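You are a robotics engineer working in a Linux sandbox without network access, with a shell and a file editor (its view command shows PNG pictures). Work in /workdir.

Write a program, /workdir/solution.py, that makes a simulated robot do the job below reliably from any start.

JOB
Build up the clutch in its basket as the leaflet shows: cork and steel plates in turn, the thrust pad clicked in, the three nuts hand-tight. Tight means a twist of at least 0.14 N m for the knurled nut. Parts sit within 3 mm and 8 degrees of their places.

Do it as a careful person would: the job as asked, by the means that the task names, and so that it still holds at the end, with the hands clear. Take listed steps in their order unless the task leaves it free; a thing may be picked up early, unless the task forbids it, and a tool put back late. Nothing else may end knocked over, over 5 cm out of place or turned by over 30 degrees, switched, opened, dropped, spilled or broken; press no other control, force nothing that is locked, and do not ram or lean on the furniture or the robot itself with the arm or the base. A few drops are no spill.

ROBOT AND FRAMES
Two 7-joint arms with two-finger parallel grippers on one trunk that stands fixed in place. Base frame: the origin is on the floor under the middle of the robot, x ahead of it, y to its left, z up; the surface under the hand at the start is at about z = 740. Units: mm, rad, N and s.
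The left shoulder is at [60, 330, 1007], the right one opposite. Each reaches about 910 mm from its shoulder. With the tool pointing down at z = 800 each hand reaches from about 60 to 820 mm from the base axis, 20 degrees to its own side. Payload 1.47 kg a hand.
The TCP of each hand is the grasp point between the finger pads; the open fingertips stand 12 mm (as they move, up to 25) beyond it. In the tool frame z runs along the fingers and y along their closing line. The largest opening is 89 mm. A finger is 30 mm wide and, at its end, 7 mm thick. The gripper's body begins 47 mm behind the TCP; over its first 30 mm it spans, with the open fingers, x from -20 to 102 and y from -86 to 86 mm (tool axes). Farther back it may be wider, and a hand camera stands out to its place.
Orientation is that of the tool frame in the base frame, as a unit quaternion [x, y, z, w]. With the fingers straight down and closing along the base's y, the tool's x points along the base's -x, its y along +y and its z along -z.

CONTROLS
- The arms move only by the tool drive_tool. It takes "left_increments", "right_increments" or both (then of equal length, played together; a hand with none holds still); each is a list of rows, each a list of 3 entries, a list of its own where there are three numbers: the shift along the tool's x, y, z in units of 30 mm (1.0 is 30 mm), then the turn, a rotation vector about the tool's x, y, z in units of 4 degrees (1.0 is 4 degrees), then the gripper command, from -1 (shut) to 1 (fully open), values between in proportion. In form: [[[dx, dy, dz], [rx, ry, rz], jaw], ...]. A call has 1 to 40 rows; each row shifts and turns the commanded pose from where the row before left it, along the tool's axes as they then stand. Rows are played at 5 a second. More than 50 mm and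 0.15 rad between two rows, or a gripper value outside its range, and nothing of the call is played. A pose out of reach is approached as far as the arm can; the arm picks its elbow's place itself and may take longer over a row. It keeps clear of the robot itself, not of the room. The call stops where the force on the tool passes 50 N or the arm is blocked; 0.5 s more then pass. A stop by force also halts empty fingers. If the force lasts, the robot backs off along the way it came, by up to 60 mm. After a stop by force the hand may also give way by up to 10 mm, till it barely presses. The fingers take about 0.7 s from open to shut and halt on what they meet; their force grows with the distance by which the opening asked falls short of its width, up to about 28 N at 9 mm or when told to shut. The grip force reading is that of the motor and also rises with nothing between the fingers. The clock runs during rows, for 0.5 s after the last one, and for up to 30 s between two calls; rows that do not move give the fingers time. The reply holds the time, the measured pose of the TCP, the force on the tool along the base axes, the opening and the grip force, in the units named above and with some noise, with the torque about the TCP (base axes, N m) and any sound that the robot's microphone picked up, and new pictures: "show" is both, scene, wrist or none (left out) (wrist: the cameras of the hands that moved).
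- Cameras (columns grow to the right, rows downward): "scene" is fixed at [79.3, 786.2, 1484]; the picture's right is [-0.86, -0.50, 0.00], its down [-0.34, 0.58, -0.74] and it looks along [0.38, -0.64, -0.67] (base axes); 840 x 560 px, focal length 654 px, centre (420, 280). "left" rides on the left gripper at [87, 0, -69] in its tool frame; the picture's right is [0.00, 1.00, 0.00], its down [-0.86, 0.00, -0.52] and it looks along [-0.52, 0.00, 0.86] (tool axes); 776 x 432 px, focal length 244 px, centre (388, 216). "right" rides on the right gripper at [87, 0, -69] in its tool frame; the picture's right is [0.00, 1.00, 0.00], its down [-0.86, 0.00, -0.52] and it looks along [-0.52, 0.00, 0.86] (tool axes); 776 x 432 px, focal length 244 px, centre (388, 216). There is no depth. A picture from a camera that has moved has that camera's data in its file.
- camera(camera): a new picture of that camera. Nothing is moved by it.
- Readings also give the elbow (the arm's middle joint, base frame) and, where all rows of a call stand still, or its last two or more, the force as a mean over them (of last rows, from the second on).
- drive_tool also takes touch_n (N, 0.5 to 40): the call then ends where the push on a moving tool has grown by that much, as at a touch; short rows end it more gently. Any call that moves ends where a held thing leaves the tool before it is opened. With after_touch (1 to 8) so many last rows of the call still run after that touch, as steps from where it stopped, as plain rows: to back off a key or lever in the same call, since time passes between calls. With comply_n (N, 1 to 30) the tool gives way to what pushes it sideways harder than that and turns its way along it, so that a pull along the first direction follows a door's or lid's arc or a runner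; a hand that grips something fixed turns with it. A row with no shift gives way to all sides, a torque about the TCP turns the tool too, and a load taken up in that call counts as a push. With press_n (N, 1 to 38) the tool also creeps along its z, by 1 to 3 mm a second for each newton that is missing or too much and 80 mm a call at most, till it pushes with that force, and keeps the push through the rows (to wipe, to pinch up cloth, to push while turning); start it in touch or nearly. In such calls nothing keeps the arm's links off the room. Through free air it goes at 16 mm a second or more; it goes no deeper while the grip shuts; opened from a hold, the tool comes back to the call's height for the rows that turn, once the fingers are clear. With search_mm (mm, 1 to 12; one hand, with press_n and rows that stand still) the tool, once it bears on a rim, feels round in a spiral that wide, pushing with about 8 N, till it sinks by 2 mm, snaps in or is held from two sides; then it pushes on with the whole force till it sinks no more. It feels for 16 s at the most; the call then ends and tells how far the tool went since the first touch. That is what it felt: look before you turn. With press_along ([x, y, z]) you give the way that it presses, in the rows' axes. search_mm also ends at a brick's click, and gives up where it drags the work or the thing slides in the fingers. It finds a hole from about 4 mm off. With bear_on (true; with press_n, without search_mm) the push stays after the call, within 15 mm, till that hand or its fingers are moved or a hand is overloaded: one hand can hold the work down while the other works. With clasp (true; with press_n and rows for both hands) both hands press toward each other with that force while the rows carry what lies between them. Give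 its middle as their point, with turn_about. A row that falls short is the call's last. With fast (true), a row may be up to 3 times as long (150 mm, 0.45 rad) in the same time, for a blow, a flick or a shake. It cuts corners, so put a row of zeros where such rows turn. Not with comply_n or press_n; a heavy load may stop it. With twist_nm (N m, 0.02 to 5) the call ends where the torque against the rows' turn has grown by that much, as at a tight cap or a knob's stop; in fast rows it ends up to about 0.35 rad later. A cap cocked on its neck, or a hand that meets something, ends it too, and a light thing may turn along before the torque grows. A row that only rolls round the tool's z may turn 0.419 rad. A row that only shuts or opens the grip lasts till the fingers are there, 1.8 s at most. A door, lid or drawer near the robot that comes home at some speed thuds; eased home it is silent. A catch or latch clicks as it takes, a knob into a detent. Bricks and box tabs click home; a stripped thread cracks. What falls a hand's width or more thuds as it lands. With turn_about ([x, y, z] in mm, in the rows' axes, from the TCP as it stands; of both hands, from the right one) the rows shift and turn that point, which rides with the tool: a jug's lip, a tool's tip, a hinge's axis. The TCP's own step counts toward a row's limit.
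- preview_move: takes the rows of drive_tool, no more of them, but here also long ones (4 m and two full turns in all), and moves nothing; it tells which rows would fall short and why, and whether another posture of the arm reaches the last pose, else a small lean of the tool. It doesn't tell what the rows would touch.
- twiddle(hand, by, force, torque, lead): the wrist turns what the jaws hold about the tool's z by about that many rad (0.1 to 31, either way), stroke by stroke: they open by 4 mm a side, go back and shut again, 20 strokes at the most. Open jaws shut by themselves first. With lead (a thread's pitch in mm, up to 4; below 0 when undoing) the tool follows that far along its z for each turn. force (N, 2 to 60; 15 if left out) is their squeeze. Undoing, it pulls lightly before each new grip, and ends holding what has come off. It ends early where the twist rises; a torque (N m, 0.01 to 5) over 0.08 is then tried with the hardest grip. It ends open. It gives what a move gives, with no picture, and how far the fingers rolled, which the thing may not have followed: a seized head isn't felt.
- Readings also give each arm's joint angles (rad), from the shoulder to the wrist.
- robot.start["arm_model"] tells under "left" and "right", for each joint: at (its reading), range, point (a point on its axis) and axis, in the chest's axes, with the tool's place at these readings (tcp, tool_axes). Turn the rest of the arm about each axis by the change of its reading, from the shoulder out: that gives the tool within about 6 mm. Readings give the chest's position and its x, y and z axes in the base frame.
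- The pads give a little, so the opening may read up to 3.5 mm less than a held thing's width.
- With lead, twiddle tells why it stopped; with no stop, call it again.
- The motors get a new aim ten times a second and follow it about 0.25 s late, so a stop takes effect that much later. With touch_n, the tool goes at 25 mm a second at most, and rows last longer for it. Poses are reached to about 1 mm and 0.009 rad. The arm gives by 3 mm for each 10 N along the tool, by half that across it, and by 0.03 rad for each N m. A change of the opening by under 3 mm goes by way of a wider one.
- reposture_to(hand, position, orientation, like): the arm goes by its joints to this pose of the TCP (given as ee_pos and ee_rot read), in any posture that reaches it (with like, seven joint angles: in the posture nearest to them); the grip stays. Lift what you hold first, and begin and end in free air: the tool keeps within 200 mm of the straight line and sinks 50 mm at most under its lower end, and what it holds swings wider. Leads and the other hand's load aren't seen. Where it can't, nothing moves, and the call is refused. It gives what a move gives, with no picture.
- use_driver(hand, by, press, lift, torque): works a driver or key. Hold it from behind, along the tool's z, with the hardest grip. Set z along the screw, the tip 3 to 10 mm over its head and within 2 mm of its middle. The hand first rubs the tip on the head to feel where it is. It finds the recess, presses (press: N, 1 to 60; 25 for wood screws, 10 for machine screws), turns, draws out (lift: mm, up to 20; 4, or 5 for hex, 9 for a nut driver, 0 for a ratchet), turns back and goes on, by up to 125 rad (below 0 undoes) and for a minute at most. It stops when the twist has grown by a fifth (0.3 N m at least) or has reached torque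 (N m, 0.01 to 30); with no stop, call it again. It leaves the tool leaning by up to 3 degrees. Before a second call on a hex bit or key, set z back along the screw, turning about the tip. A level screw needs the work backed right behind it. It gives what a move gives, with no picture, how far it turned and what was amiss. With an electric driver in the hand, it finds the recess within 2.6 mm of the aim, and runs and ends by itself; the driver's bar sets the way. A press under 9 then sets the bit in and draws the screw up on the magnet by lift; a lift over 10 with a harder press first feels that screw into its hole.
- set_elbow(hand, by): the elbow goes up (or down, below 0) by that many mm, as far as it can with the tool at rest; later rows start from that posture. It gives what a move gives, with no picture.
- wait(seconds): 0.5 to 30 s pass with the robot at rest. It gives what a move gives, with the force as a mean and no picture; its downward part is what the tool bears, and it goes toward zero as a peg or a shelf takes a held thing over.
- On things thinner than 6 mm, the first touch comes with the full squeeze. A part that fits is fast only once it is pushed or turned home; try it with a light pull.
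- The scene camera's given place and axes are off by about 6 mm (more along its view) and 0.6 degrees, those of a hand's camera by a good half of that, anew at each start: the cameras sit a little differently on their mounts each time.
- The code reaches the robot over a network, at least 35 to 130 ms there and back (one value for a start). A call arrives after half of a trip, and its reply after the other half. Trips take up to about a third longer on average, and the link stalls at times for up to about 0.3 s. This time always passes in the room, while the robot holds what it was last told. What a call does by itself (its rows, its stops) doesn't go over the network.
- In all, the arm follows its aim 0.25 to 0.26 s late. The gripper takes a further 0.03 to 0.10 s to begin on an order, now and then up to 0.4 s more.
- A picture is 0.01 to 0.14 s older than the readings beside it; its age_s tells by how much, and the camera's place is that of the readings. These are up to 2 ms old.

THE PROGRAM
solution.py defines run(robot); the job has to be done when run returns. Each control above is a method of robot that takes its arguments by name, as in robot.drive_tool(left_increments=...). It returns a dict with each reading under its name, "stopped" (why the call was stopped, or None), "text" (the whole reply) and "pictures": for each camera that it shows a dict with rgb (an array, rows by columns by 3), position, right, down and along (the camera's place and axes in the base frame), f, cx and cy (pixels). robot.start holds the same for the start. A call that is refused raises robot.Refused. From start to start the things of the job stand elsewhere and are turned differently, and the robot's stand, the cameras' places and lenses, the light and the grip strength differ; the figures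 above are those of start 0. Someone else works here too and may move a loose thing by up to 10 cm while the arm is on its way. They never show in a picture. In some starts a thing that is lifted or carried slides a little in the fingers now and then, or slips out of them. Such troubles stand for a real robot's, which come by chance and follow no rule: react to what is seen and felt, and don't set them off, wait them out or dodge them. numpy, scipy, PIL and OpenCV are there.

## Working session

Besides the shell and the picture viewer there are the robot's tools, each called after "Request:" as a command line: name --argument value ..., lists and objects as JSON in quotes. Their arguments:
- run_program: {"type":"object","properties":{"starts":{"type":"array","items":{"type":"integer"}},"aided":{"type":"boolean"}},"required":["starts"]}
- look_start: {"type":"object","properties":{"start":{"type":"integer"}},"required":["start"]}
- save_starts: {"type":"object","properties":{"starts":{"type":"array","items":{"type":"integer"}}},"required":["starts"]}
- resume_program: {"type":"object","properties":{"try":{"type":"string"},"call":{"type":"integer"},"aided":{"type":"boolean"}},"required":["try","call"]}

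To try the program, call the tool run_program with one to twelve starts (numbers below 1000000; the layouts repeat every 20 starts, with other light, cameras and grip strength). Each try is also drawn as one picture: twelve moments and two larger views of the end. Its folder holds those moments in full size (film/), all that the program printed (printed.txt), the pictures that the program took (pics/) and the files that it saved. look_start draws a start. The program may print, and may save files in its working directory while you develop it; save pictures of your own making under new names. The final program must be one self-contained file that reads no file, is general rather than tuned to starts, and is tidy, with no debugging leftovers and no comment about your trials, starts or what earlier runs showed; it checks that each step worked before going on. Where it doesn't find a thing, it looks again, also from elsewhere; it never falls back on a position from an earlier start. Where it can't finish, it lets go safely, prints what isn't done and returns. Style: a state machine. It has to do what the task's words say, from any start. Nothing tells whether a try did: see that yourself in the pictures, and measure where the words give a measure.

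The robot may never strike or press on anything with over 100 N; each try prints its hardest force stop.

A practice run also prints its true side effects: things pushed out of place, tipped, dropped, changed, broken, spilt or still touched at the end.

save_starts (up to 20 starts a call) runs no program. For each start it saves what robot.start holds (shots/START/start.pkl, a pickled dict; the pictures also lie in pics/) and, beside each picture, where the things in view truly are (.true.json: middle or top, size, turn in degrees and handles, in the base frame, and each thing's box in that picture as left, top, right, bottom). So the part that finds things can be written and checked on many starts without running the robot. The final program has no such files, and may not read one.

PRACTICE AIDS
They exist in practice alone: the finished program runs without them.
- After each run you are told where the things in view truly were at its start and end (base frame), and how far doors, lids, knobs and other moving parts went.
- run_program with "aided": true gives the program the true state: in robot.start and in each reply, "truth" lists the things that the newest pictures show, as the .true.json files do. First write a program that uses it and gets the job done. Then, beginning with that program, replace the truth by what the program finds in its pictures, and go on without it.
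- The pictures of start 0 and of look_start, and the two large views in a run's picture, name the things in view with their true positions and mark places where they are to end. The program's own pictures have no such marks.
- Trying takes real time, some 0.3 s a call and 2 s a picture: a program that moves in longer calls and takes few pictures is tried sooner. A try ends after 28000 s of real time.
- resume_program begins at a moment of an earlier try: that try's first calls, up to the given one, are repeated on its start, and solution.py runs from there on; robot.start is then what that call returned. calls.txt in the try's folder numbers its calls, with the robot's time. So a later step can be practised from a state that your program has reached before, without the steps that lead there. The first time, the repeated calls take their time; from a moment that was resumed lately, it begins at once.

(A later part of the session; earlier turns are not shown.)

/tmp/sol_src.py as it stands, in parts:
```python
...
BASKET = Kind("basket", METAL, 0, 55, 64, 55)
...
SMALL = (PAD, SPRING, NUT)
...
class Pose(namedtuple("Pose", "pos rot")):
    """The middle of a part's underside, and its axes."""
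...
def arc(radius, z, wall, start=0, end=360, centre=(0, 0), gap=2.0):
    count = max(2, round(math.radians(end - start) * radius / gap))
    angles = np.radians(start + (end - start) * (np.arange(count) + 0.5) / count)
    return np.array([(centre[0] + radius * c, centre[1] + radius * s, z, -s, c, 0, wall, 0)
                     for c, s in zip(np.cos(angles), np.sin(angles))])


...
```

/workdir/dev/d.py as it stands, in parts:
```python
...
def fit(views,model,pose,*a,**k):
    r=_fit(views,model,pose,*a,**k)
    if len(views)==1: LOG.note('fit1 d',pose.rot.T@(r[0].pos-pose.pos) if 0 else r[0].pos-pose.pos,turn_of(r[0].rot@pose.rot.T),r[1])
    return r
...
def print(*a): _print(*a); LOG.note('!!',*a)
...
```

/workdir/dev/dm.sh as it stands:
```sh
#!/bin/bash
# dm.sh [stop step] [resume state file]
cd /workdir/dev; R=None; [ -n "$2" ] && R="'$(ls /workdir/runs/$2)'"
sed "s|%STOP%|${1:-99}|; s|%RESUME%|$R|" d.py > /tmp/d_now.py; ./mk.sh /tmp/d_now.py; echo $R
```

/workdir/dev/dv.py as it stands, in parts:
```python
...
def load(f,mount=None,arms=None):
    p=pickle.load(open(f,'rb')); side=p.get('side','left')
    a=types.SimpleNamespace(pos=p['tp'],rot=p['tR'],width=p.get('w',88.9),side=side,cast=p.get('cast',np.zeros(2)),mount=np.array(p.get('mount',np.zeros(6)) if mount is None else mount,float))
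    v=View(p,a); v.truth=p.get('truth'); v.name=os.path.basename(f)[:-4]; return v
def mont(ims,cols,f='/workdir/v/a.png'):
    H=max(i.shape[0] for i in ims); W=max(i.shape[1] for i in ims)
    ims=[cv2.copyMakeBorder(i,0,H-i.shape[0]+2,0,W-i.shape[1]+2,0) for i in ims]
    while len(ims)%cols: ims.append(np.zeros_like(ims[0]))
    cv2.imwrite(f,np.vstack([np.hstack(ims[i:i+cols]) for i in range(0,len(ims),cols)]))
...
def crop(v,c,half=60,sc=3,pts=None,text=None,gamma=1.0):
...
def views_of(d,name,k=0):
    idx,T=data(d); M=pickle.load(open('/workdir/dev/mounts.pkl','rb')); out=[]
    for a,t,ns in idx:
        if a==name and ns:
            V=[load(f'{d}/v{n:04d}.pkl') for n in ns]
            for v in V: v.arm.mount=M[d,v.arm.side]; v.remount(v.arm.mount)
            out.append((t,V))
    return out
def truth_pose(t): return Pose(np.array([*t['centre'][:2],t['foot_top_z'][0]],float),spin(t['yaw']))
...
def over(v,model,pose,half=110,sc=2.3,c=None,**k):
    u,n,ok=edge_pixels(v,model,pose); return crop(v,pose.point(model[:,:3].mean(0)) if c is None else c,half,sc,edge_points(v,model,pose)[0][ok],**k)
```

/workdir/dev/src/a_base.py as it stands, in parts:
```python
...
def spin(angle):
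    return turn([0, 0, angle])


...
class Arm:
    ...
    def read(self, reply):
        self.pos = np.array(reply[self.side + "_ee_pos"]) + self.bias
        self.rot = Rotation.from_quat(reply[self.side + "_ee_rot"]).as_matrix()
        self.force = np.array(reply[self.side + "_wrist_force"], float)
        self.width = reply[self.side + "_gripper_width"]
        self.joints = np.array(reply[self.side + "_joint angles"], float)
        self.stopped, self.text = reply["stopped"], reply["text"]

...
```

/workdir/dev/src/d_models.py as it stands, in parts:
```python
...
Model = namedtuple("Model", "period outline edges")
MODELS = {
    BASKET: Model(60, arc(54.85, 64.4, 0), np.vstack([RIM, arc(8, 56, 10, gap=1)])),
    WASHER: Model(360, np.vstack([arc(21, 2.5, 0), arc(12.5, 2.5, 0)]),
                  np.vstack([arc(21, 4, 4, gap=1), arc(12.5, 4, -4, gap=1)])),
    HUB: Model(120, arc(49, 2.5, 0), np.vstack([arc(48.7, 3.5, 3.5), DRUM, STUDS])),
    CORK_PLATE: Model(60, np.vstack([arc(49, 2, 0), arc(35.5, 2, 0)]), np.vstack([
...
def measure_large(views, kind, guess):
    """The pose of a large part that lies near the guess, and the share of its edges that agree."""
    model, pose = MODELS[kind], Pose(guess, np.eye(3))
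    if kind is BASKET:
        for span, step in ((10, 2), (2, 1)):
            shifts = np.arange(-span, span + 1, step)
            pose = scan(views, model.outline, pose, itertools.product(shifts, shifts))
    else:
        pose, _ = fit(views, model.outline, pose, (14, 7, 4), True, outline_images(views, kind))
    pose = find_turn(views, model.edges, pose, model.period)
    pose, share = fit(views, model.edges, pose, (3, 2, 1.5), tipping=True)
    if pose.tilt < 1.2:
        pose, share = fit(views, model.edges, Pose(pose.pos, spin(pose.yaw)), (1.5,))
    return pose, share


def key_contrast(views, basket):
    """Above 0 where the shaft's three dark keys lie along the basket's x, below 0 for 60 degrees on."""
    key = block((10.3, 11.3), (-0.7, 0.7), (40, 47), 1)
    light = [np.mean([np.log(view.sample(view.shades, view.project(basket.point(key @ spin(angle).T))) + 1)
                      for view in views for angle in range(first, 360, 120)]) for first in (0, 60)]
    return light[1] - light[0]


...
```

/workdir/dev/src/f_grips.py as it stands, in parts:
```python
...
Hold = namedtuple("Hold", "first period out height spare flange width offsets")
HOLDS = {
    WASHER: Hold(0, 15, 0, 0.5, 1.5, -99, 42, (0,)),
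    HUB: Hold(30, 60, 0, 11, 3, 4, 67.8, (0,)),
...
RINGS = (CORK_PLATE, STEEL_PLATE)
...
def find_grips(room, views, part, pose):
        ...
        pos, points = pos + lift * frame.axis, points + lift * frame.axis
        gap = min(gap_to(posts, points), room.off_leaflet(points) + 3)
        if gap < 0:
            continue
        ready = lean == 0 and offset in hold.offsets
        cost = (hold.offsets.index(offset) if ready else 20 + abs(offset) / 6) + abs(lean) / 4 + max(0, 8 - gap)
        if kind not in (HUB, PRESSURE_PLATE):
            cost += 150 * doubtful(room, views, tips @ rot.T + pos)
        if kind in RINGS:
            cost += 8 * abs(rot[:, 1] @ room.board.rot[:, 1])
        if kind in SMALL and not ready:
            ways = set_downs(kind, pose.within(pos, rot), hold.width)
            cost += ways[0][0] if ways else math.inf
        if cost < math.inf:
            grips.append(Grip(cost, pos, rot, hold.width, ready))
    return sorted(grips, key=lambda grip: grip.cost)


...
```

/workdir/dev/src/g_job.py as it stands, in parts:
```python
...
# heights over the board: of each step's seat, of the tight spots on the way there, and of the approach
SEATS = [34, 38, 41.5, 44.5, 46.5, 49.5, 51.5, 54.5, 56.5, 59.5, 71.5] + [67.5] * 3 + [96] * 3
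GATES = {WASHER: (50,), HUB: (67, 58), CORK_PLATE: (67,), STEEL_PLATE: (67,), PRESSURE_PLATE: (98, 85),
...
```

```bash
cd /workdir/dev; grep -E "^#" ../runs/015_start5/log.txt | cut -c1-420; tail -9 ../runs/015_start5/log.txt | cut -c1-200; cat > t.py <<'E'
from dv import *
d='../runs/015_start5'
V=[load(f) for f in sorted(glob.glob(d+'/v*.pkl'))[-3:]]
T=Pose(np.array([550,70,752.]),spin(-90))
p,s=fit(V,MODELS[BASKET].edges,T,(3,2,1.5)); print(p.pos,p.yaw,s)
mont([over(v,MODELS[BASKET].edges,p,130,1.6) for v in V],3)
E
python3 t.py
```

```text
# == overview step 0 call 0 
# == survey step 0 call 3 
# find_parts [('stee', 566, -119), ('stee', 566, -258), ('stee', 415, -117), ('pres', 414, -258), ('hub', 399, 67), ('thru', 607, 168), ('bask', 535, 65), ('cork', 567, 398), ('cork', 415, 398), ('cork', 565, 258), ('cork', 415, 257), ('nut', 393, -33), ('spri', 576, -29), ('nut', 526, -24), ('thru', 639, 14), ('spri', 301, 300), ('spri', 301, 187), ('nut', 316, -72)]
# == calibrate step 0 call 34 
# calibrate True [-0.27,-0.76,-2.3,-0.16,-0.31,-0.23]
# calibrate True [1.72,3.06,-3.93,0.54,0.07,0.07]
# == find_basket step 0 call 71 
# measure_large basket [549.8, 70.7, 751.2] yaw 27.6 tilt 2.8 0.46
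# !! trouble: the basket could not be measured
# == find_basket step 0 call 71 
72 reposture_to {hand: left} t90.2 p[536.3,31.0,883.1] ypr[-89.2,0.2,-0.1] f[-0.1,-0.7,-1.6] w88.8
73 camera {camera: left}
74 reposture_to {hand: left} t93.5 p[505.1,82.3,882.9] ypr[151.1,0.0,0.1] f[0.8,-0.1,-0.8] w88.8
75 camera {camera: left}
76 reposture_to {hand: left} t96.7 p[565.3,82.8,883.1] ypr[30.9,0.2,0.3] f[-0.9,0.4,-0.7] w88.8
77 camera {camera: left}
# measure_large basket [549.8, 70.7, 751.2] yaw 27.6 tilt 2.8 0.46
# !! trouble: the basket could not be measured
[549.55  69.57 752.36] -89.98386348405934 0.7371202113606341
```

View /workdir/v/a.png

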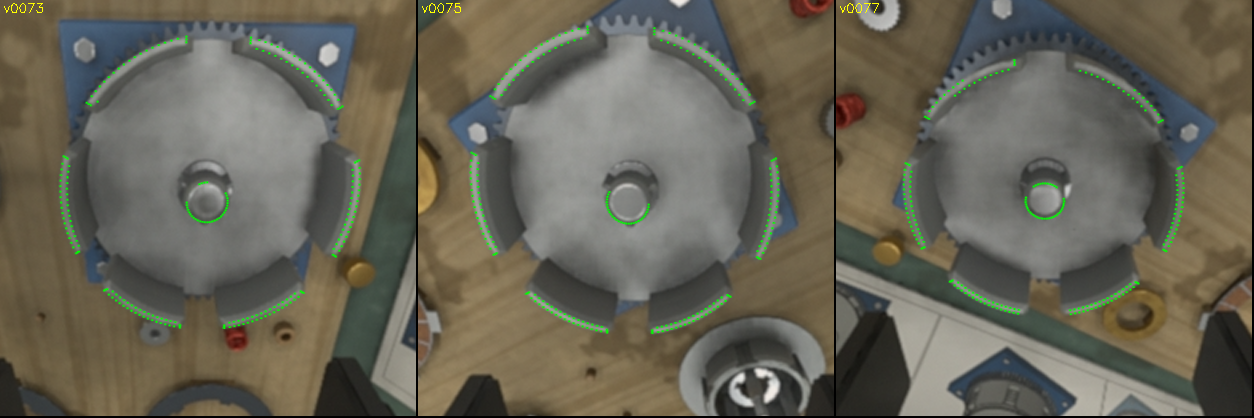

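```bash
cd /workdir/dev; python3 - <<'E'
p='src/d_models.py'; s=open(p).read()
s=s.replace("((10, 2), (2, 1))","((26, 2), (2, 1))")
s=s.replace("BASKET: Model(60, arc(54.85, 64.4, 0),","BASKET: Model(60, np.vstack([arc(54.85, 64.4, 0, gap=4), arc(52.5, 64.4, 0, gap=4)]),\n                 ")
s=s.replace("(3, 2, 1.5), tipping=True)\n    if pose.tilt","(3, 2, 1.5), tipping=kind is not BASKET)\n    if pose.tilt")
open(p,'w').write(s)
E
cat > t.py <<'E'
from dv import *
d='../runs/015_start5'
V=[load(f) for f in sorted(glob.glob(d+'/v*.pkl'))[-3:]]
for g in ([535,65],[570,90],[530,50]):
    t=time.time(); p,s=measure_large(V,BASKET,np.array([*g,752.])); print(p.pos,p.yaw,s,key_contrast(V,p),time.time()-t)
for d in ('../runs/012_start27','../runs/012_start35'):
    t,V=views_of(d,'clutch basket')[0]; p,s=measure_large(V,BASKET,truth_pose(t).pos+[17,-13,0]); print(p.pos,p.yaw,s,key_contrast(V,p))
E
python3 t.py; ./dm.sh 10 '015_start5/st0071_find_basket.pk'
```

```text
[549.54  69.59 752.37] 29.997375274871736 0.7427440633245382 0.096450806 0.3098134994506836
[549.54  69.59 752.37] 29.997375274871736 0.7427440633245382 0.096450806 0.28528499603271484
[549.54  69.59 752.37] 29.997375274871736 0.7427440633245382 0.096450806 0.28300905227661133
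[499.89  69.6  752.37] 29.557900126475918 0.6243093922651933 0.122145176
[458.17  74.56 752.91] 29.40439182574287 0.7604306864064603 0.08303738
'/workdir/runs/015_start5/st0071_find_basket.pk'
```

Request:
resume_program --try "015_start5" --call 71 --aided true

```text
start 5: the program ran to its end; ended at 120 s after 24 calls; force stops 0; side effects: cl washer is still touched; picture: runs/016_start5/film.png
truly, at the start (base frame, mm): clutch basket middle [550.0, 70.0, 784.0], turned -90.0 degrees; thrust washer middle [608.0, 170.0, 762.0], turned -90.0 degrees; clutch hub middle [398.0, 70.0, 781.0], turned -70.0 degrees; cork plate middle [415.0, 260.0, 761.0], turned -60.0 degrees; steel plate middle [415.0, -120.0, 761.0], turned -78.0 degrees; cork plate middle [565.0, 260.0, 761.0], turned -63.0 degrees; steel plate middle [565.0, -120.0, 761.0], turned -107.0 degrees; cork plate middle [415.0, 400.0, 761.0], turned -57.0 degrees; steel plate middle [565.0, -260.0, 761.0], turned -40.0 degrees; cork plate middle [565.0, 400.0, 761.0], turned -61.0 degrees; pressure plate middle [415.0, -260.0, 769.0], turned -75.0 degrees; clutch spring middle [305.0, 187.0, 750.0], turned 117.0 degrees; clutch spring middle [576.0, -27.0, 762.0], turned 156.0 degrees; clutch spring middle [307.0, 304.0, 750.0], turned -134.0 degrees; thrust pad middle [641.0, 17.0, 759.0], turned -83.0 degrees; knurled nut middle [393.0, -37.0, 757.0], turned 72.0 degrees
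truly, at the end (base frame, mm): clutch basket middle [550.0, 70.0, 784.0], turned -90.0 degrees; thrust washer middle [611.0, 173.0, 772.0], turned -116.0 degrees; clutch hub middle [398.0, 70.0, 781.0], turned -70.0 degrees; cork plate middle [415.0, 260.0, 761.0], turned -60.0 degrees; steel plate middle [415.0, -120.0, 761.0], turned -78.0 degrees; cork plate middle [565.0, 260.0, 761.0], turned -63.0 degrees; steel plate middle [565.0, -120.0, 761.0], turned -107.0 degrees; cork plate middle [415.0, 400.0, 761.0], turned -57.0 degrees; steel plate middle [565.0, -260.0, 761.0], turned -40.0 degrees; cork plate middle [565.0, 400.0, 761.0], turned -61.0 degrees; pressure plate middle [415.0, -260.0, 769.0], turned -75.0 degrees; clutch spring middle [305.0, 187.0, 750.0], turned 117.0 degrees; clutch spring middle [576.0, -27.0, 762.0], turned 156.0 degrees; clutch spring middle [307.0, 304.0, 750.0], turned -134.0 degrees; thrust pad middle [641.0, 17.0, 759.0], turned -83.0 degrees; knurled nut middle [393.0, -37.0, 757.0], turned 72.0 degrees
trouble: the grip on the thrust washer is 4 mm wide
```

```bash
cd /workdir/dev; cut -c1-200 ../runs/016_start5/log.txt | tail -24; grep -n -i -B2 -A12 "washer" x*.py | head -70; cat > t.py <<'E'
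from dv import *
d='../runs/016_start5'
V=[load(f) for f in sorted(glob.glob(d+'/v*.pkl'))[-3:]]
mont([crop(v,[608,170,762],70,3) for v in V],3)
E
python3 t.py
```

```text
# == choose step 0 call 77 
# == examine step 0 call 77 
78 drv {left: 1} t96.6 p[564.9,82.7,882.6] ypr[30.9,0.2,0.2] f[0.4,-0.6,-0.6] w88.8
79 reposture_to {hand: left} t97.6 p[632.3,191.5,838.0] ypr[43.3,0.4,0.0] f[-0.7,0.6,0.0] w88.8
80 camera {camera: left}
81 reposture_to {hand: left} t100.5 p[579.4,188.3,837.5] ypr[143.6,0.2,-0.1] f[0.1,0.0,-0.3] w88.8
82 camera {camera: left}
83 reposture_to {hand: left} t104.1 p[613.6,143.4,862.7] ypr[-76.6,0.0,0.0] f[0.1,0.0,-0.2] w88.8
84 camera {camera: left}
# measure_large thrust washer [607.7, 169.6, 760.6] yaw -26.9 tilt 2.1 0.77
# == approach step 0 call 84 
85 reposture_to {hand: left} t109.8 p[607.3,169.9,860.6] ypr[63.2,-0.1,-2.0] f[-0.7,-0.6,-0.1] w88.8
86 drv {left: 2} t110.9 p[606.4,169.3,815.1] ypr[63.3,-0.2,-1.9] f[-0.5,-0.7,-0.4] w88.8
# == grasp step 0 call 86 cost 0.0 ready True
87 drv {left: 1} t112.1 p[606.4,169.3,815.1] ypr[63.3,-0.2,-1.9] f[-0.5,-0.1,-0.2] w54.7
88 drv {left: 5,touch_n: 3.0} t113.7 p[607.5,169.3,792.8] ypr[63.3,-0.2,-1.9] f[0.1,0.1,-0.6] w54.7
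89 drv {left: 1} t114.4 p[607.5,169.3,793.2] ypr[63.3,-0.2,-1.9] f[0.5,-0.6,-0.6] w54.7
90 drv {left: 1} t115.2 p[607.2,170.2,792.1] ypr[63.3,-0.2,-1.9] f[-0.3,0.4,-0.2] w54.7
91 drv {left: 2,touch_n: 3.0} t116.1 p[607.2,169.9,784.7] ypr[63.3,-0.2,-1.9] f[0.7,-0.4,-1.1] w54.7
92 drv {left: 1} t116.9 p[607.1,169.9,784.6] ypr[63.3,-0.2,-1.9] f[-0.8,0.0,0.5] w54.7
93 drv {left: 1} t117.6 p[606.8,171.0,783.8] ypr[63.3,-0.2,-1.9] f[0.1,0.2,0.8] w54.7
94 drv {left: 1} t118.4 p[607.2,170.3,784.5] ypr[63.3,-0.2,-1.9] f[0.0,-0.2,-1.0] w54.7
95 drv {left: 2} t119.6 p[608.9,170.4,787.2] ypr[63.3,-0.3,-2.3] f[1.6,0.4,4.1] w4.0
# !! trouble: the grip on the thrust washer is 4 mm wide
x1.py-10-    print(L.o['text'])
x1.py-11-    # camera straight down
x1.py:12:    for n,t,d in [('basket',[550,70,790],170),('hub',[398,70,790],170),('cork',[415,260,762],160),('washer',[608,170,762],170)]:
x1.py-13-        L.go([L.p[0],L.p[1],950]);L.look(t,d,down(0,-25),n+'_top')
x1.py:14:    for n,t,d in [('basket',[550,70,780],190),('hub',[398,70,780],190),('cork',[415,260,762],150),('washer',[608,170,762],150)]:
x1.py-15-        L.go([L.p[0],L.p[1],900]);L.look(t,d,down(0,0),n+'_obl')
x1.py-16-    L.go([L.p[0],L.p[1],950]); L.look([319,208,750],150,down(0,0),'spring_obl')
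x1.py-17-    L.go([L.p[0],L.p[1],950]);L.go([400,330,1050],down())
x1.py-18-    for n,t,d in [('steel',[415,-120,762],160),('press',[352,-258,762],160),('pad',[562,-18,760],200),('nut',[315,-30,745],150)]:
x1.py-19-        R.go([R.p[0],R.p[1],950]);R.look(t,d,down(0,-25),n+'_top')
x1.py-20-        R.look(t,d,down(0,0),n+'_obl')
--
x5.py-4-    B=np.array([549.4,69.5,0])
x5.py-5-    R.rp(R.p,down(-25)); R.rp([330,-330,1000],down(-25))
x5.py:6:    # washer
x5.py-7-    W=np.array([607.4,169.5,0]); L.rp(P(W,900),down(90)); L.mv(P(W,830),w=54); L.pic('w_pre')
x5.py:8:    L.fine(P(W,759.3+tip(42))); L.grip(0); L.say('washer grip'); L.snd()
x5.py-9-    L.up(870); L.pic('w_held'); L.mv(P(B,870),down(60)); L.fine(P(B,845)); L.pic('w_hover')
x5.py:10:    L.mv(P(B,805),step=4,touch_n=4); L.say('washer down'); L.snd(); L.pic('w_down')
x5.py-11-    L.grip(50); L.snd(); L.up(880); L.pic('w_done')
x5.py-12-    # hub
x5.py-13-    H=np.array([397.4,69.5,0]); L.mv(P(H,880),down(50),w=82); L.pic('h_pre')
x5.py-14-    L.fine(P(H,752+11+tip(68))); L.grip(0); L.say('hub grip'); L.snd()
x5.py-15-    L.up(870); L.pic('h_held'); L.mv(P(B,870),down(30)); L.fine(P(B,852)); L.pic('h_hover')
x5.py-16-    L.mv(P(B,812),step=3,touch_n=6); L.say('hub down'); L.snd(); L.pic('h_down')
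x5.py-17-    L.grip(76); L.snd(); L.up(890); L.pic('h_done')
x5.py-18-    def plate(name,C,phi,mid,w,psi_b,phi_b):
x5.py-19-        C=np.array([C[0]-.6,C[1]-.5,0]); g=C+mid*U(phi)
x5.py-20-        L.mv(P(g,890),down(phi-90),w=w+12); L.up(830); L.pic(name+'_pre')
x5.py-21-        L.fine(P(g,757.5+tip(w))); L.grip(0); L.say(name+' grip'); L.snd()
x5.py-22-        L.up(830); L.pic(name+'_held0'); L.up(890); g=B+mid*U(phi_b)
```

View /workdir/v/a.png

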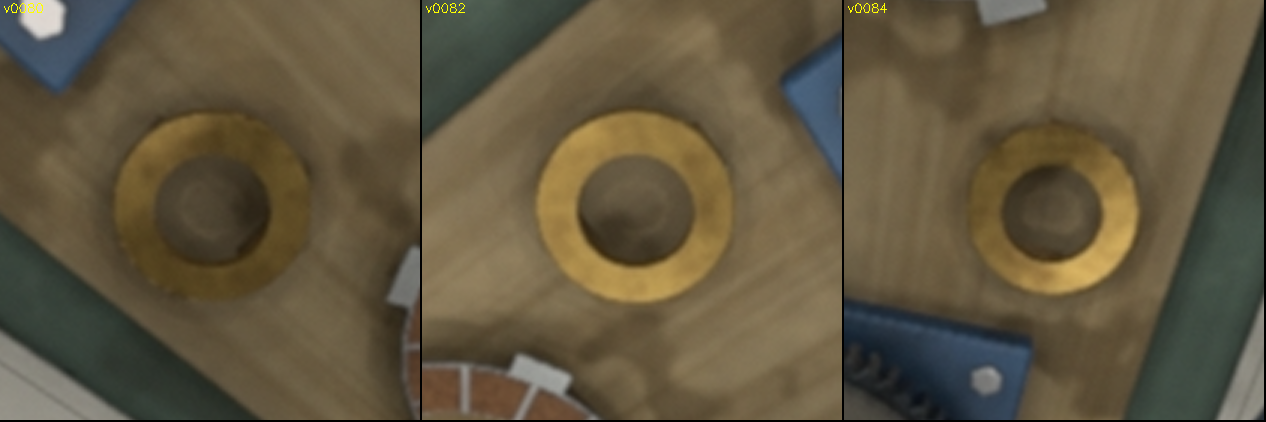

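```bash
cd /workdir/dev; python3 - <<'E'
p='src/d_models.py'; s=open(p).read()
s=s.replace("if pose.tilt < 1.2:","if pose.tilt < 80 / kind.outer:")
open(p,'w').write(s)
p='src/f_grips.py'; s=open(p).read()
s=s.replace("WASHER: Hold(0, 15, 0, 0.5, 1.5,","WASHER: Hold(0, 15, 0, -1.5, 3,")
s=s.replace("        if kind in RINGS:\n            cost += 8","        if hold.height < 0 and kind not in SMALL:\n            cost += 8")
open(p,'w').write(s)
p='src/g_job.py'; s=open(p).read()
s=s.replace("SEATS = [34, 38,","SEATS = [35.5, 38,")
open(p,'w').write(s)
E
./dm.sh 10 '016_start5/st0077_choose.pk'; cat > lg.sh <<'E'
#!/bin/bash
# lg.sh run [from] [to]: compact log
awk -v a=${2:-0} -v b=${3:-99999} '/^[0-9]/{n=$1} n>=a&&n<=b' /workdir/runs/$1/log.txt | grep -v " camera {" | sed -E 's/reposture_to \{hand: (.)[a-z]*\}/rp \1/; s/drv \{(l|r)[a-z]*: /\1{/; s/ t[0-9.]+ p/ /; s/touch_n: /T/; s/ypr//; s/press_along: \[[^]]*\]//; s/turn_about: \[[^]]*\]//; s/ call [0-9]+//' | cut -c1-${W:-260}
E
chmod +x lg.sh; head -3 ../runs/016_start5/calls.txt
```

```text
'/workdir/runs/016_start5/st0077_choose.pk'
1 2.3 s reposture_to
2 3.5 s reposture_to
3 3.5 s camera
```

Request:
resume_program --try "016_start5" --call 77 --aided true

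```text
start 5: the program ran to its end; ended at 785 s after 538 calls; force stops 0; side effects: none; picture: runs/017_start5/film.png
truly, at the start (base frame, mm): clutch basket middle [550.0, 70.0, 784.0], turned -90.0 degrees; thrust washer middle [608.0, 170.0, 762.0], turned -90.0 degrees; clutch hub middle [398.0, 70.0, 781.0], turned -70.0 degrees; cork plate middle [415.0, 260.0, 761.0], turned -60.0 degrees; steel plate middle [415.0, -120.0, 761.0], turned -78.0 degrees; cork plate middle [565.0, 260.0, 761.0], turned -63.0 degrees; steel plate middle [565.0, -120.0, 761.0], turned -107.0 degrees; cork plate middle [415.0, 400.0, 761.0], turned -57.0 degrees; steel plate middle [565.0, -260.0, 761.0], turned -40.0 degrees; cork plate middle [565.0, 400.0, 761.0], turned -61.0 degrees; pressure plate middle [415.0, -260.0, 769.0], turned -75.0 degrees; clutch spring middle [305.0, 187.0, 750.0], turned 117.0 degrees; clutch spring middle [576.0, -27.0, 762.0], turned 156.0 degrees; clutch spring middle [307.0, 304.0, 750.0], turned -134.0 degrees; thrust pad middle [641.0, 17.0, 759.0], turned -83.0 degrees; knurled nut middle [393.0, -37.0, 757.0], turned 72.0 degrees
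truly, at the end (base frame, mm): clutch basket middle [550.0, 70.0, 784.0], turned -90.0 degrees; clutch hub middle [550.0, 70.0, 819.0], turned -90.0 degrees; cork plate middle [550.0, 70.0, 803.0], turned 150.0 degrees; cork plate middle [550.0, 70.0, 794.0], turned 150.0 degrees; cork plate middle [550.0, 70.0, 808.0], turned 150.0 degrees; pressure plate middle [550.0, 70.0, 818.0], turned 149.0 degrees; clutch spring middle [305.0, 187.0, 750.0], turned 117.0 degrees; clutch spring middle [576.0, -27.0, 762.0], turned 156.0 degrees; clutch spring middle [307.0, 304.0, 750.0], turned -134.0 degrees; thrust pad middle [641.0, 17.0, 759.0], turned -83.0 degrees; knurled nut middle [393.0, -37.0, 757.0], turned 72.0 degrees; knurled nut middle [320.0, -72.0, 745.0], turned 102.0 degrees; knurled nut middle [526.0, -27.0, 757.0], turned 76.0 degrees; clutch parts board middle [490.0, 70.0, 750.0], turned -90.0 degrees; clutch leaflet middle [771.0, 133.0, 873.0], turned -88.0 degrees
```

```bash
cd /workdir/dev; ./lg.sh 017_start5 | grep -E "^#|TOUCH|\|" | grep -vE "== (choose|examine|approach|carry|sight_in|lower|inspect)" | cut -c1-210
```

```text
# measure_large thrust washer [607.5, 169.7, 759.9] yaw -15.5 tilt 0.0 0.83
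# == grasp step 0 cost 0.1 ready True
# fit1 d [-0.59,0.19,0.04] [-0.64,-0.4,0.59] 0.96
# == seat step 0 
104 l{4,T4} [550.5,70.1,810.5] [154.6,-0.6,-0.6] f[-0.3,-0.1,0.8] w41.8 | stopped in row 4 (left hand): TOUCH
# follow True [549.6, 69.5, 752.4] yaw 29.9 tilt 0.0 None
# measure_large hub [397.5, 69.5, 751.7] yaw 50.0 tilt 0.0 0.76
# == grasp step 1 cost 0.0 ready True
# fit1 d [0.21,-0.11,0.07] [0.45,-0.13,0.1] 0.63
# == seat step 1 
150 l{5,T4} [550.4,69.9,832.5] [149.9,-0.2,0.8] f[0.6,-0.3,-2.3] w67.9 | stopped in row 3 (left hand): TOUCH
151 l{2,press_n: 10,,search_mm: 3} [550.6,70.2,818.4] [148.6,0.0,0.4] f[-5.3,-8.2,7.3] w67.9 | the left tool went since the first touch: [0.0, 0.4, -1.0]
# follow True [549.4, 69.7, 752.4] yaw 29.9 tilt 0.0 [549.4, 69.6, 789.2] yaw 29.1 tilt 0.2
# measure_large cork plate [414.6, 399.6, 760.6] yaw 3.0 tilt 0.0 0.8
# == grasp step 2 cost 0.4 ready True
# fit1 d [0.62,-1.16,0.23] [-0.18,0.27,0.6] 0.84
# == tamp step 2 
# follow True [549.6, 69.7, 752.4] yaw 29.9 tilt 0.0 [549.6, 69.6, 789.8] yaw 29.1 tilt 0.2
# measure_large steel plate [414.5, -120.4, 759.8] yaw 41.9 tilt 0.0 0.96
# == grasp step 3 cost 2.5 ready True
# fit1 d [-0.03,0.31,0.04] [-0.21,0.03,-0.26] 0.93
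# == tamp step 3 
# follow True [549.5, 69.6, 752.4] yaw 29.9 tilt 0.0 [549.6, 69.6, 789.2] yaw 29.1 tilt 0.2
# measure_large cork plate [414.5, 259.5, 760.5] yaw 59.9 tilt 0.0 0.78
# == grasp step 4 cost 0.0 ready True
# fit1 d [0.6,-0.35,1.45] [-1.16,-0.48,-0.6] 0.55
# == tamp step 4 
# follow True [549.4, 69.6, 752.4] yaw 29.9 tilt 0.0 [549.6, 69.5, 789.4] yaw 29.1 tilt 0.2
# measure_large steel plate [564.6, -120.6, 759.8] yaw 13.0 tilt 0.0 0.96
# == grasp step 5 cost 1.8 ready True
# fit1 d [-0.11,0.44,0.09] [-0.25,0.19,-0.32] 0.89
# == tamp step 5 
# follow True [549.5, 69.6, 752.4] yaw 29.9 tilt 0.0 [549.6, 69.6, 789.6] yaw 29.1 tilt 0.2
# measure_large cork plate [564.5, 259.5, 761.0] yaw 57.0 tilt 0.0 0.8
# == grasp step 6 cost 0.4 ready True
# fit1 d [0.34,-0.32,0.14] [-0.3,0.21,-0.59] 0.8
# == tamp step 6 
# follow True [549.6, 69.6, 752.4] yaw 29.9 tilt 0.0 [549.7, 69.6, 789.7] yaw 29.0 tilt 0.2
# measure_large steel plate [564.9, -259.5, 759.1] yaw 20.1 tilt 0.0 0.92
# == grasp step 7 cost 2.8 ready True
# == set_down step 7 
425 r{2,T2} [455.1,-120.5,781.9] [90.5,0.2,0.0] f[1.1,-0.5,1.4] w16.9 | stopped in row 2 (right hand): TOUCH
# measure_large steel plate [414.3, -121.6, 759.9] yaw 0.8 tilt 0.0 0.94
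# == grasp step 7 cost 0.1 ready True
# fit1 d [-0.32,0.91,0.32] [-0.53,0.29,-0.5] 0.92
# == tamp step 7 
# follow True [549.5, 69.7, 752.4] yaw 29.9 tilt 0.0 [549.6, 69.6, 789.5] yaw 29.2 tilt 0.2
# measure_large cork plate [564.6, 399.5, 760.8] yaw 59.0 tilt 0.0 0.79
# == grasp step 8 cost 0.1 ready True
# fit1 d [0.33,-0.42,0.19] [-0.29,0.35,-0.17] 0.8
# == tamp step 8 
# follow True [549.5, 69.6, 752.4] yaw 29.9 tilt 0.0 [549.7, 69.5, 789.5] yaw 29.2 tilt 0.2
# measure_large pressure plate [414.9, -259.6, 759.4] yaw 45.0 tilt 0.0 0.91
# == grasp step 9 cost 0.0 ready True
# == set_down step 9 
561 r{2,T2} [415.5,-130.6,794.3] [-90.2,-0.1,0.1] f[0.7,0.0,-0.1] w16.8 | stopped in row 2 (right hand): TOUCH
# measure_large pressure plate [414.5, -121.5, 759.9] yaw 89.5 tilt 0.0 0.87
# == grasp step 9 cost 0.0 ready True
# fit1 d [0.45,0.21,0.15] [0.05,0.19,-6.61] 0.89
# == seat step 9 
606 l{6,T4} [542.8,63.9,863.3] [-144.3,0.5,-0.1] f[-0.6,-0.1,-0.3] w15.5 | stopped in row 4 (left hand): TOUCH
607 l{2,press_n: 10,,search_mm: 3} [542.6,64.2,843.2] [-144.0,0.5,0.4] f[0.1,0.8,0.7] w15.5 | the left tool went since the first touch: [-0.4, 0.4, -20.1] | stopped in row 2 (left hand): it sank and bears again
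# follow True [549.5, 69.5, 752.4] yaw 29.9 tilt 0.0 [549.9, 69.4, 789.7] yaw 29.6 tilt 0.2
```

```bash
cd /workdir/dev; ./lg.sh 017_start5 141 156; echo; ./lg.sh 017_start5 168 202; echo; ./lg.sh 017_start5 584 611
```

```text
141 l{2} [396.9,70.0,859.8] [169.9,-0.2,0.0] f[-0.3,0.0,-1.5] w67.9
142 rp l [550.5,68.5,894.6] [149.8,-0.2,0.1] f[-1.4,-0.9,-1.4] w67.9
# == sight_in step 1 
# fit1 d [0.21,-0.11,0.07] [0.45,-0.13,0.1] 0.63
# == lower step 1 
144 l{1} [550.2,70.1,894.9] [149.9,-0.2,0.8] f[0.4,-0.2,-1.6] w67.9
145 l{10,T3.0} [549.3,69.1,850.1] [149.9,-0.2,0.8] f[-0.1,0.0,-2.0] w67.9
146 l{1} [549.4,69.2,850.5] [149.9,-0.2,0.8] f[-0.4,0.4,-1.7] w67.9
147 l{1} [550.1,70.0,848.7] [149.9,-0.2,0.8] f[0.6,0.2,-2.3] w67.9
148 l{2,T3.0} [550.2,69.9,839.9] [149.9,-0.2,0.8] f[-0.7,-0.4,-0.3] w67.9
149 l{1} [550.3,69.8,840.2] [149.9,-0.2,0.8] f[0.1,0.1,-1.5] w67.9
# == seat step 1 
150 l{5,T4} [550.4,69.9,832.5] [149.9,-0.2,0.8] f[0.6,-0.3,-2.3] w67.9 | stopped in row 3 (left hand): TOUCH
151 l{2,press_n: 10,,search_mm: 3} [550.6,70.2,818.4] [148.6,0.0,0.4] f[-5.3,-8.2,7.3] w67.9 | the left tool went since the first touch: [0.0, 0.4, -1.0]
152 l{3} [550.2,70.2,817.9] [148.6,0.1,0.2] f[-1.9,-0.2,-0.6] w73.6
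153 l{2} [551.3,72.9,819.2] [148.7,-0.2,0.3] f[-2.8,-6.2,-1.7] w74.6
154 l{5} [553.1,79.4,883.0] [149.0,-0.4,0.0] f[-0.7,0.0,-0.5] w74.3
# == inspect step 1 
155 l{1} [553.6,79.1,883.8] [149.0,-0.2,0.1] f[-0.1,0.3,0.4] w88.4
156 rp l [566.7,101.2,888.5] [62.0,-0.1,-0.1] f[0.2,-0.9,-0.8] w88.4

168 l{1} [371.9,397.3,813.7] [-86.9,0.2,-0.1] f[1.1,1.0,-0.2] w35.1
169 l{5,T3.0} [371.4,396.8,791.4] [-86.9,0.2,-0.2] f[-0.2,0.2,0.4] w35.1
170 l{1} [371.6,396.8,791.7] [-86.9,0.2,-0.1] f[-0.4,-0.5,-0.3] w35.1
171 l{1} [371.0,398.0,791.7] [-86.9,0.2,-0.1] f[-0.6,-0.5,-0.4] w35.1
172 l{1} [371.0,398.0,791.7] [-86.9,0.2,-0.1] f[-0.2,-0.5,-0.5] w35.1
173 l{1} [370.9,397.8,790.6] [-86.9,0.2,-0.1] f[0.7,0.3,0.5] w35.1
174 l{1} [371.7,396.8,791.9] [-86.9,0.2,-0.1] f[0.3,-0.2,0.5] w35.1
175 l{1} [371.0,398.1,790.7] [-86.9,0.2,-0.1] f[0.3,-0.7,0.6] w35.1
176 l{1} [371.9,398.4,791.8] [-86.9,0.2,-0.1] f[-0.8,0.4,-0.3] w35.1
177 l{2,T3.0} [371.6,398.2,782.8] [-86.9,0.2,-0.2] f[-0.4,0.7,-0.7] w35.1
178 l{1} [371.9,398.3,783.2] [-86.9,0.2,-0.1] f[0.3,0.0,-0.4] w35.1
179 l{1} [370.7,397.6,783.4] [-86.9,0.2,-0.1] f[0.2,0.2,-0.4] w35.1
180 l{1} [372.4,397.1,783.1] [-87.0,0.2,-0.1] f[-0.1,-0.2,0.8] w35.1
181 l{1} [370.6,397.8,783.2] [-86.9,0.2,-0.1] f[0.4,1.3,0.3] w35.1
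182 l{1} [372.2,397.2,783.2] [-86.9,0.2,-0.1] f[0.3,-0.4,-0.3] w35.1
183 l{1} [370.6,397.7,783.0] [-86.9,0.2,-0.1] f[1.1,-0.1,0.8] w35.1
184 l{1} [371.7,398.2,784.4] [-86.9,0.2,-0.1] f[1.0,0.8,-0.9] w35.1
185 l{2} [371.6,398.1,784.3] [-86.9,0.2,-0.1] f[0.2,0.2,0.5] w22.7
186 l{2} [371.5,398.0,792.0] [-86.9,0.2,-0.1] f[-0.8,-1.1,-0.1] w22.7
187 l{3} [371.4,397.9,824.6] [-86.9,0.2,-0.1] f[-0.4,-0.5,-0.7] w22.7
# == carry step 2 
188 rp l [587.7,90.6,888.3] [120.2,0.3,-0.2] f[-0.9,0.2,0.3] w22.7
# == sight_in step 2 
# fit1 d [0.62,-1.16,0.23] [-0.18,0.27,0.6] 0.84
# == lower step 2 
190 l{1} [587.3,91.7,888.4] [119.4,0.3,-0.2] f[-0.1,0.0,-0.2] w22.7
191 l{1} [587.3,91.6,888.3] [119.4,0.3,-0.2] f[-0.6,-0.8,0.8] w22.7
192 l{1} [586.8,92.8,888.3] [119.4,0.3,-0.2] f[-0.6,-0.1,0.1] w22.7
193 l{1} [586.8,92.6,888.3] [119.4,0.3,-0.2] f[-0.5,0.5,-0.7] w22.7
194 l{1} [586.8,92.6,888.3] [119.4,0.3,-0.2] f[-0.1,-0.6,-1.0] w22.7
195 l{1} [587.5,91.6,888.0] [119.3,0.3,-0.2] f[0.1,-0.1,0.2] w22.7
196 l{1} [587.4,92.6,888.0] [119.3,0.3,-0.2] f[0.6,0.3,0.1] w22.7
197 l{9,T3.0} [587.6,92.6,841.8] [119.3,0.3,-0.2] f[0.4,-0.8,-0.4] w22.7
198 l{1} [587.8,92.5,842.2] [119.3,0.3,-0.2] f[0.0,-0.3,-0.7] w22.7
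199 l{1} [586.8,92.2,843.2] [119.3,0.3,-0.2] f[0.0,-0.8,-0.7] w22.7
200 l{3} [587.2,92.2,843.2] [119.3,0.3,-0.2] f[-0.5,0.4,-0.1] w29.7
201 l{2} [587.4,92.3,849.2] [119.3,0.3,-0.2] f[0.0,0.1,0.3] w29.7
202 l{3} [587.3,92.3,888.7] [119.3,0.3,-0.2] f[-0.3,0.0,-0.3] w29.7
# == tamp step 2 

584 l{2} [406.2,-116.8,801.2] [149.6,0.1,-0.1] f[0.7,0.7,-0.9] w16.4
585 l{3} [405.7,-116.6,834.0] [149.6,0.1,-0.1] f[0.2,-0.3,-0.8] w16.4
# == carry step 9 
586 l{2} [405.9,-116.1,889.4] [149.6,0.0,-0.1] f[-0.2,-0.2,-0.7] w16.4
587 rp l [541.7,65.0,899.6] [-151.0,0.0,-0.1] f[0.2,0.1,-1.3] w15.5
# == sight_in step 9 
# fit1 d [0.45,0.21,0.15] [0.05,0.19,-6.61] 0.89
# == lower step 9 
589 l{1} [541.7,63.6,899.7] [-144.3,0.5,0.0] f[-0.1,0.1,-1.4] w15.5
590 l{1} [541.3,63.8,898.9] [-144.4,0.5,0.0] f[0.6,0.3,-0.8] w15.5
591 l{1} [541.3,63.8,898.8] [-144.4,0.5,0.0] f[0.1,0.4,-0.1] w15.5
592 l{1} [542.2,64.0,898.5] [-144.4,0.4,0.0] f[0.6,-0.1,-0.9] w15.5
593 l{1} [541.6,64.7,897.9] [-144.4,0.4,-0.1] f[0.4,-0.5,-1.5] w15.5
594 l{1} [541.6,64.7,899.1] [-144.4,0.5,0.0] f[-0.2,-0.5,-0.9] w15.5
595 l{1} [542.0,63.7,898.7] [-144.4,0.5,0.0] f[0.0,0.8,-1.6] w15.5
596 l{3,T3.0} [542.0,64.0,885.6] [-144.4,0.4,0.0] f[-0.4,0.2,-1.8] w15.5
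597 l{1} [541.9,64.0,885.1] [-144.4,0.4,0.0] f[-0.5,-0.4,-1.9] w15.5
598 l{3,T3.0} [542.2,64.2,872.5] [-144.4,0.4,0.0] f[0.1,-0.2,-1.3] w15.5
599 l{1} [542.1,64.2,872.5] [-144.4,0.5,0.0] f[0.2,-0.1,-0.8] w15.5
600 l{1} [542.1,64.2,872.1] [-144.4,0.5,0.0] f[0.9,-0.1,-1.1] w15.5
601 l{1} [541.1,64.4,871.5] [-144.4,0.5,0.0] f[-0.2,0.3,-1.2] w15.5
602 l{1} [541.2,64.4,871.4] [-144.4,0.5,0.0] f[0.0,0.2,-1.0] w15.5
603 l{1} [541.2,64.4,871.5] [-144.4,0.5,0.0] f[0.8,0.3,-1.1] w15.5
604 l{1} [541.5,63.5,872.1] [-144.4,0.5,0.0] f[0.4,-0.9,-1.0] w15.5
605 l{1} [542.5,64.1,871.4] [-144.4,0.5,0.0] f[0.4,-1.1,-2.1] w15.5
# == seat step 9 
606 l{6,T4} [542.8,63.9,863.3] [-144.3,0.5,-0.1] f[-0.6,-0.1,-0.3] w15.5 | stopped in row 4 (left hand): TOUCH
607 l{2,press_n: 10,,search_mm: 3} [542.6,64.2,843.2] [-144.0,0.5,0.4] f[0.1,0.8,0.7] w15.5 | the left tool went since the first touch: [-0.4, 0.4, -20.1] | stopped in row 2 (left hand): it sank and bears again, or is held from two sides; the commanded pose is
608 l{3} [542.1,64.2,843.0] [-144.0,0.4,0.3] f[-1.3,1.3,-1.2] w23.1
609 l{2} [542.3,63.4,848.8] [-144.1,0.4,0.3] f[-3.1,-0.5,-1.2] w23.1
610 l{3} [542.3,63.8,888.9] [-144.0,0.5,0.4] f[0.4,0.5,-0.5] w23.1
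# == inspect step 9 
611 l{1} [542.4,63.6,888.8] [-144.0,0.5,0.4] f[0.2,0.1,0.4] w88.8
```

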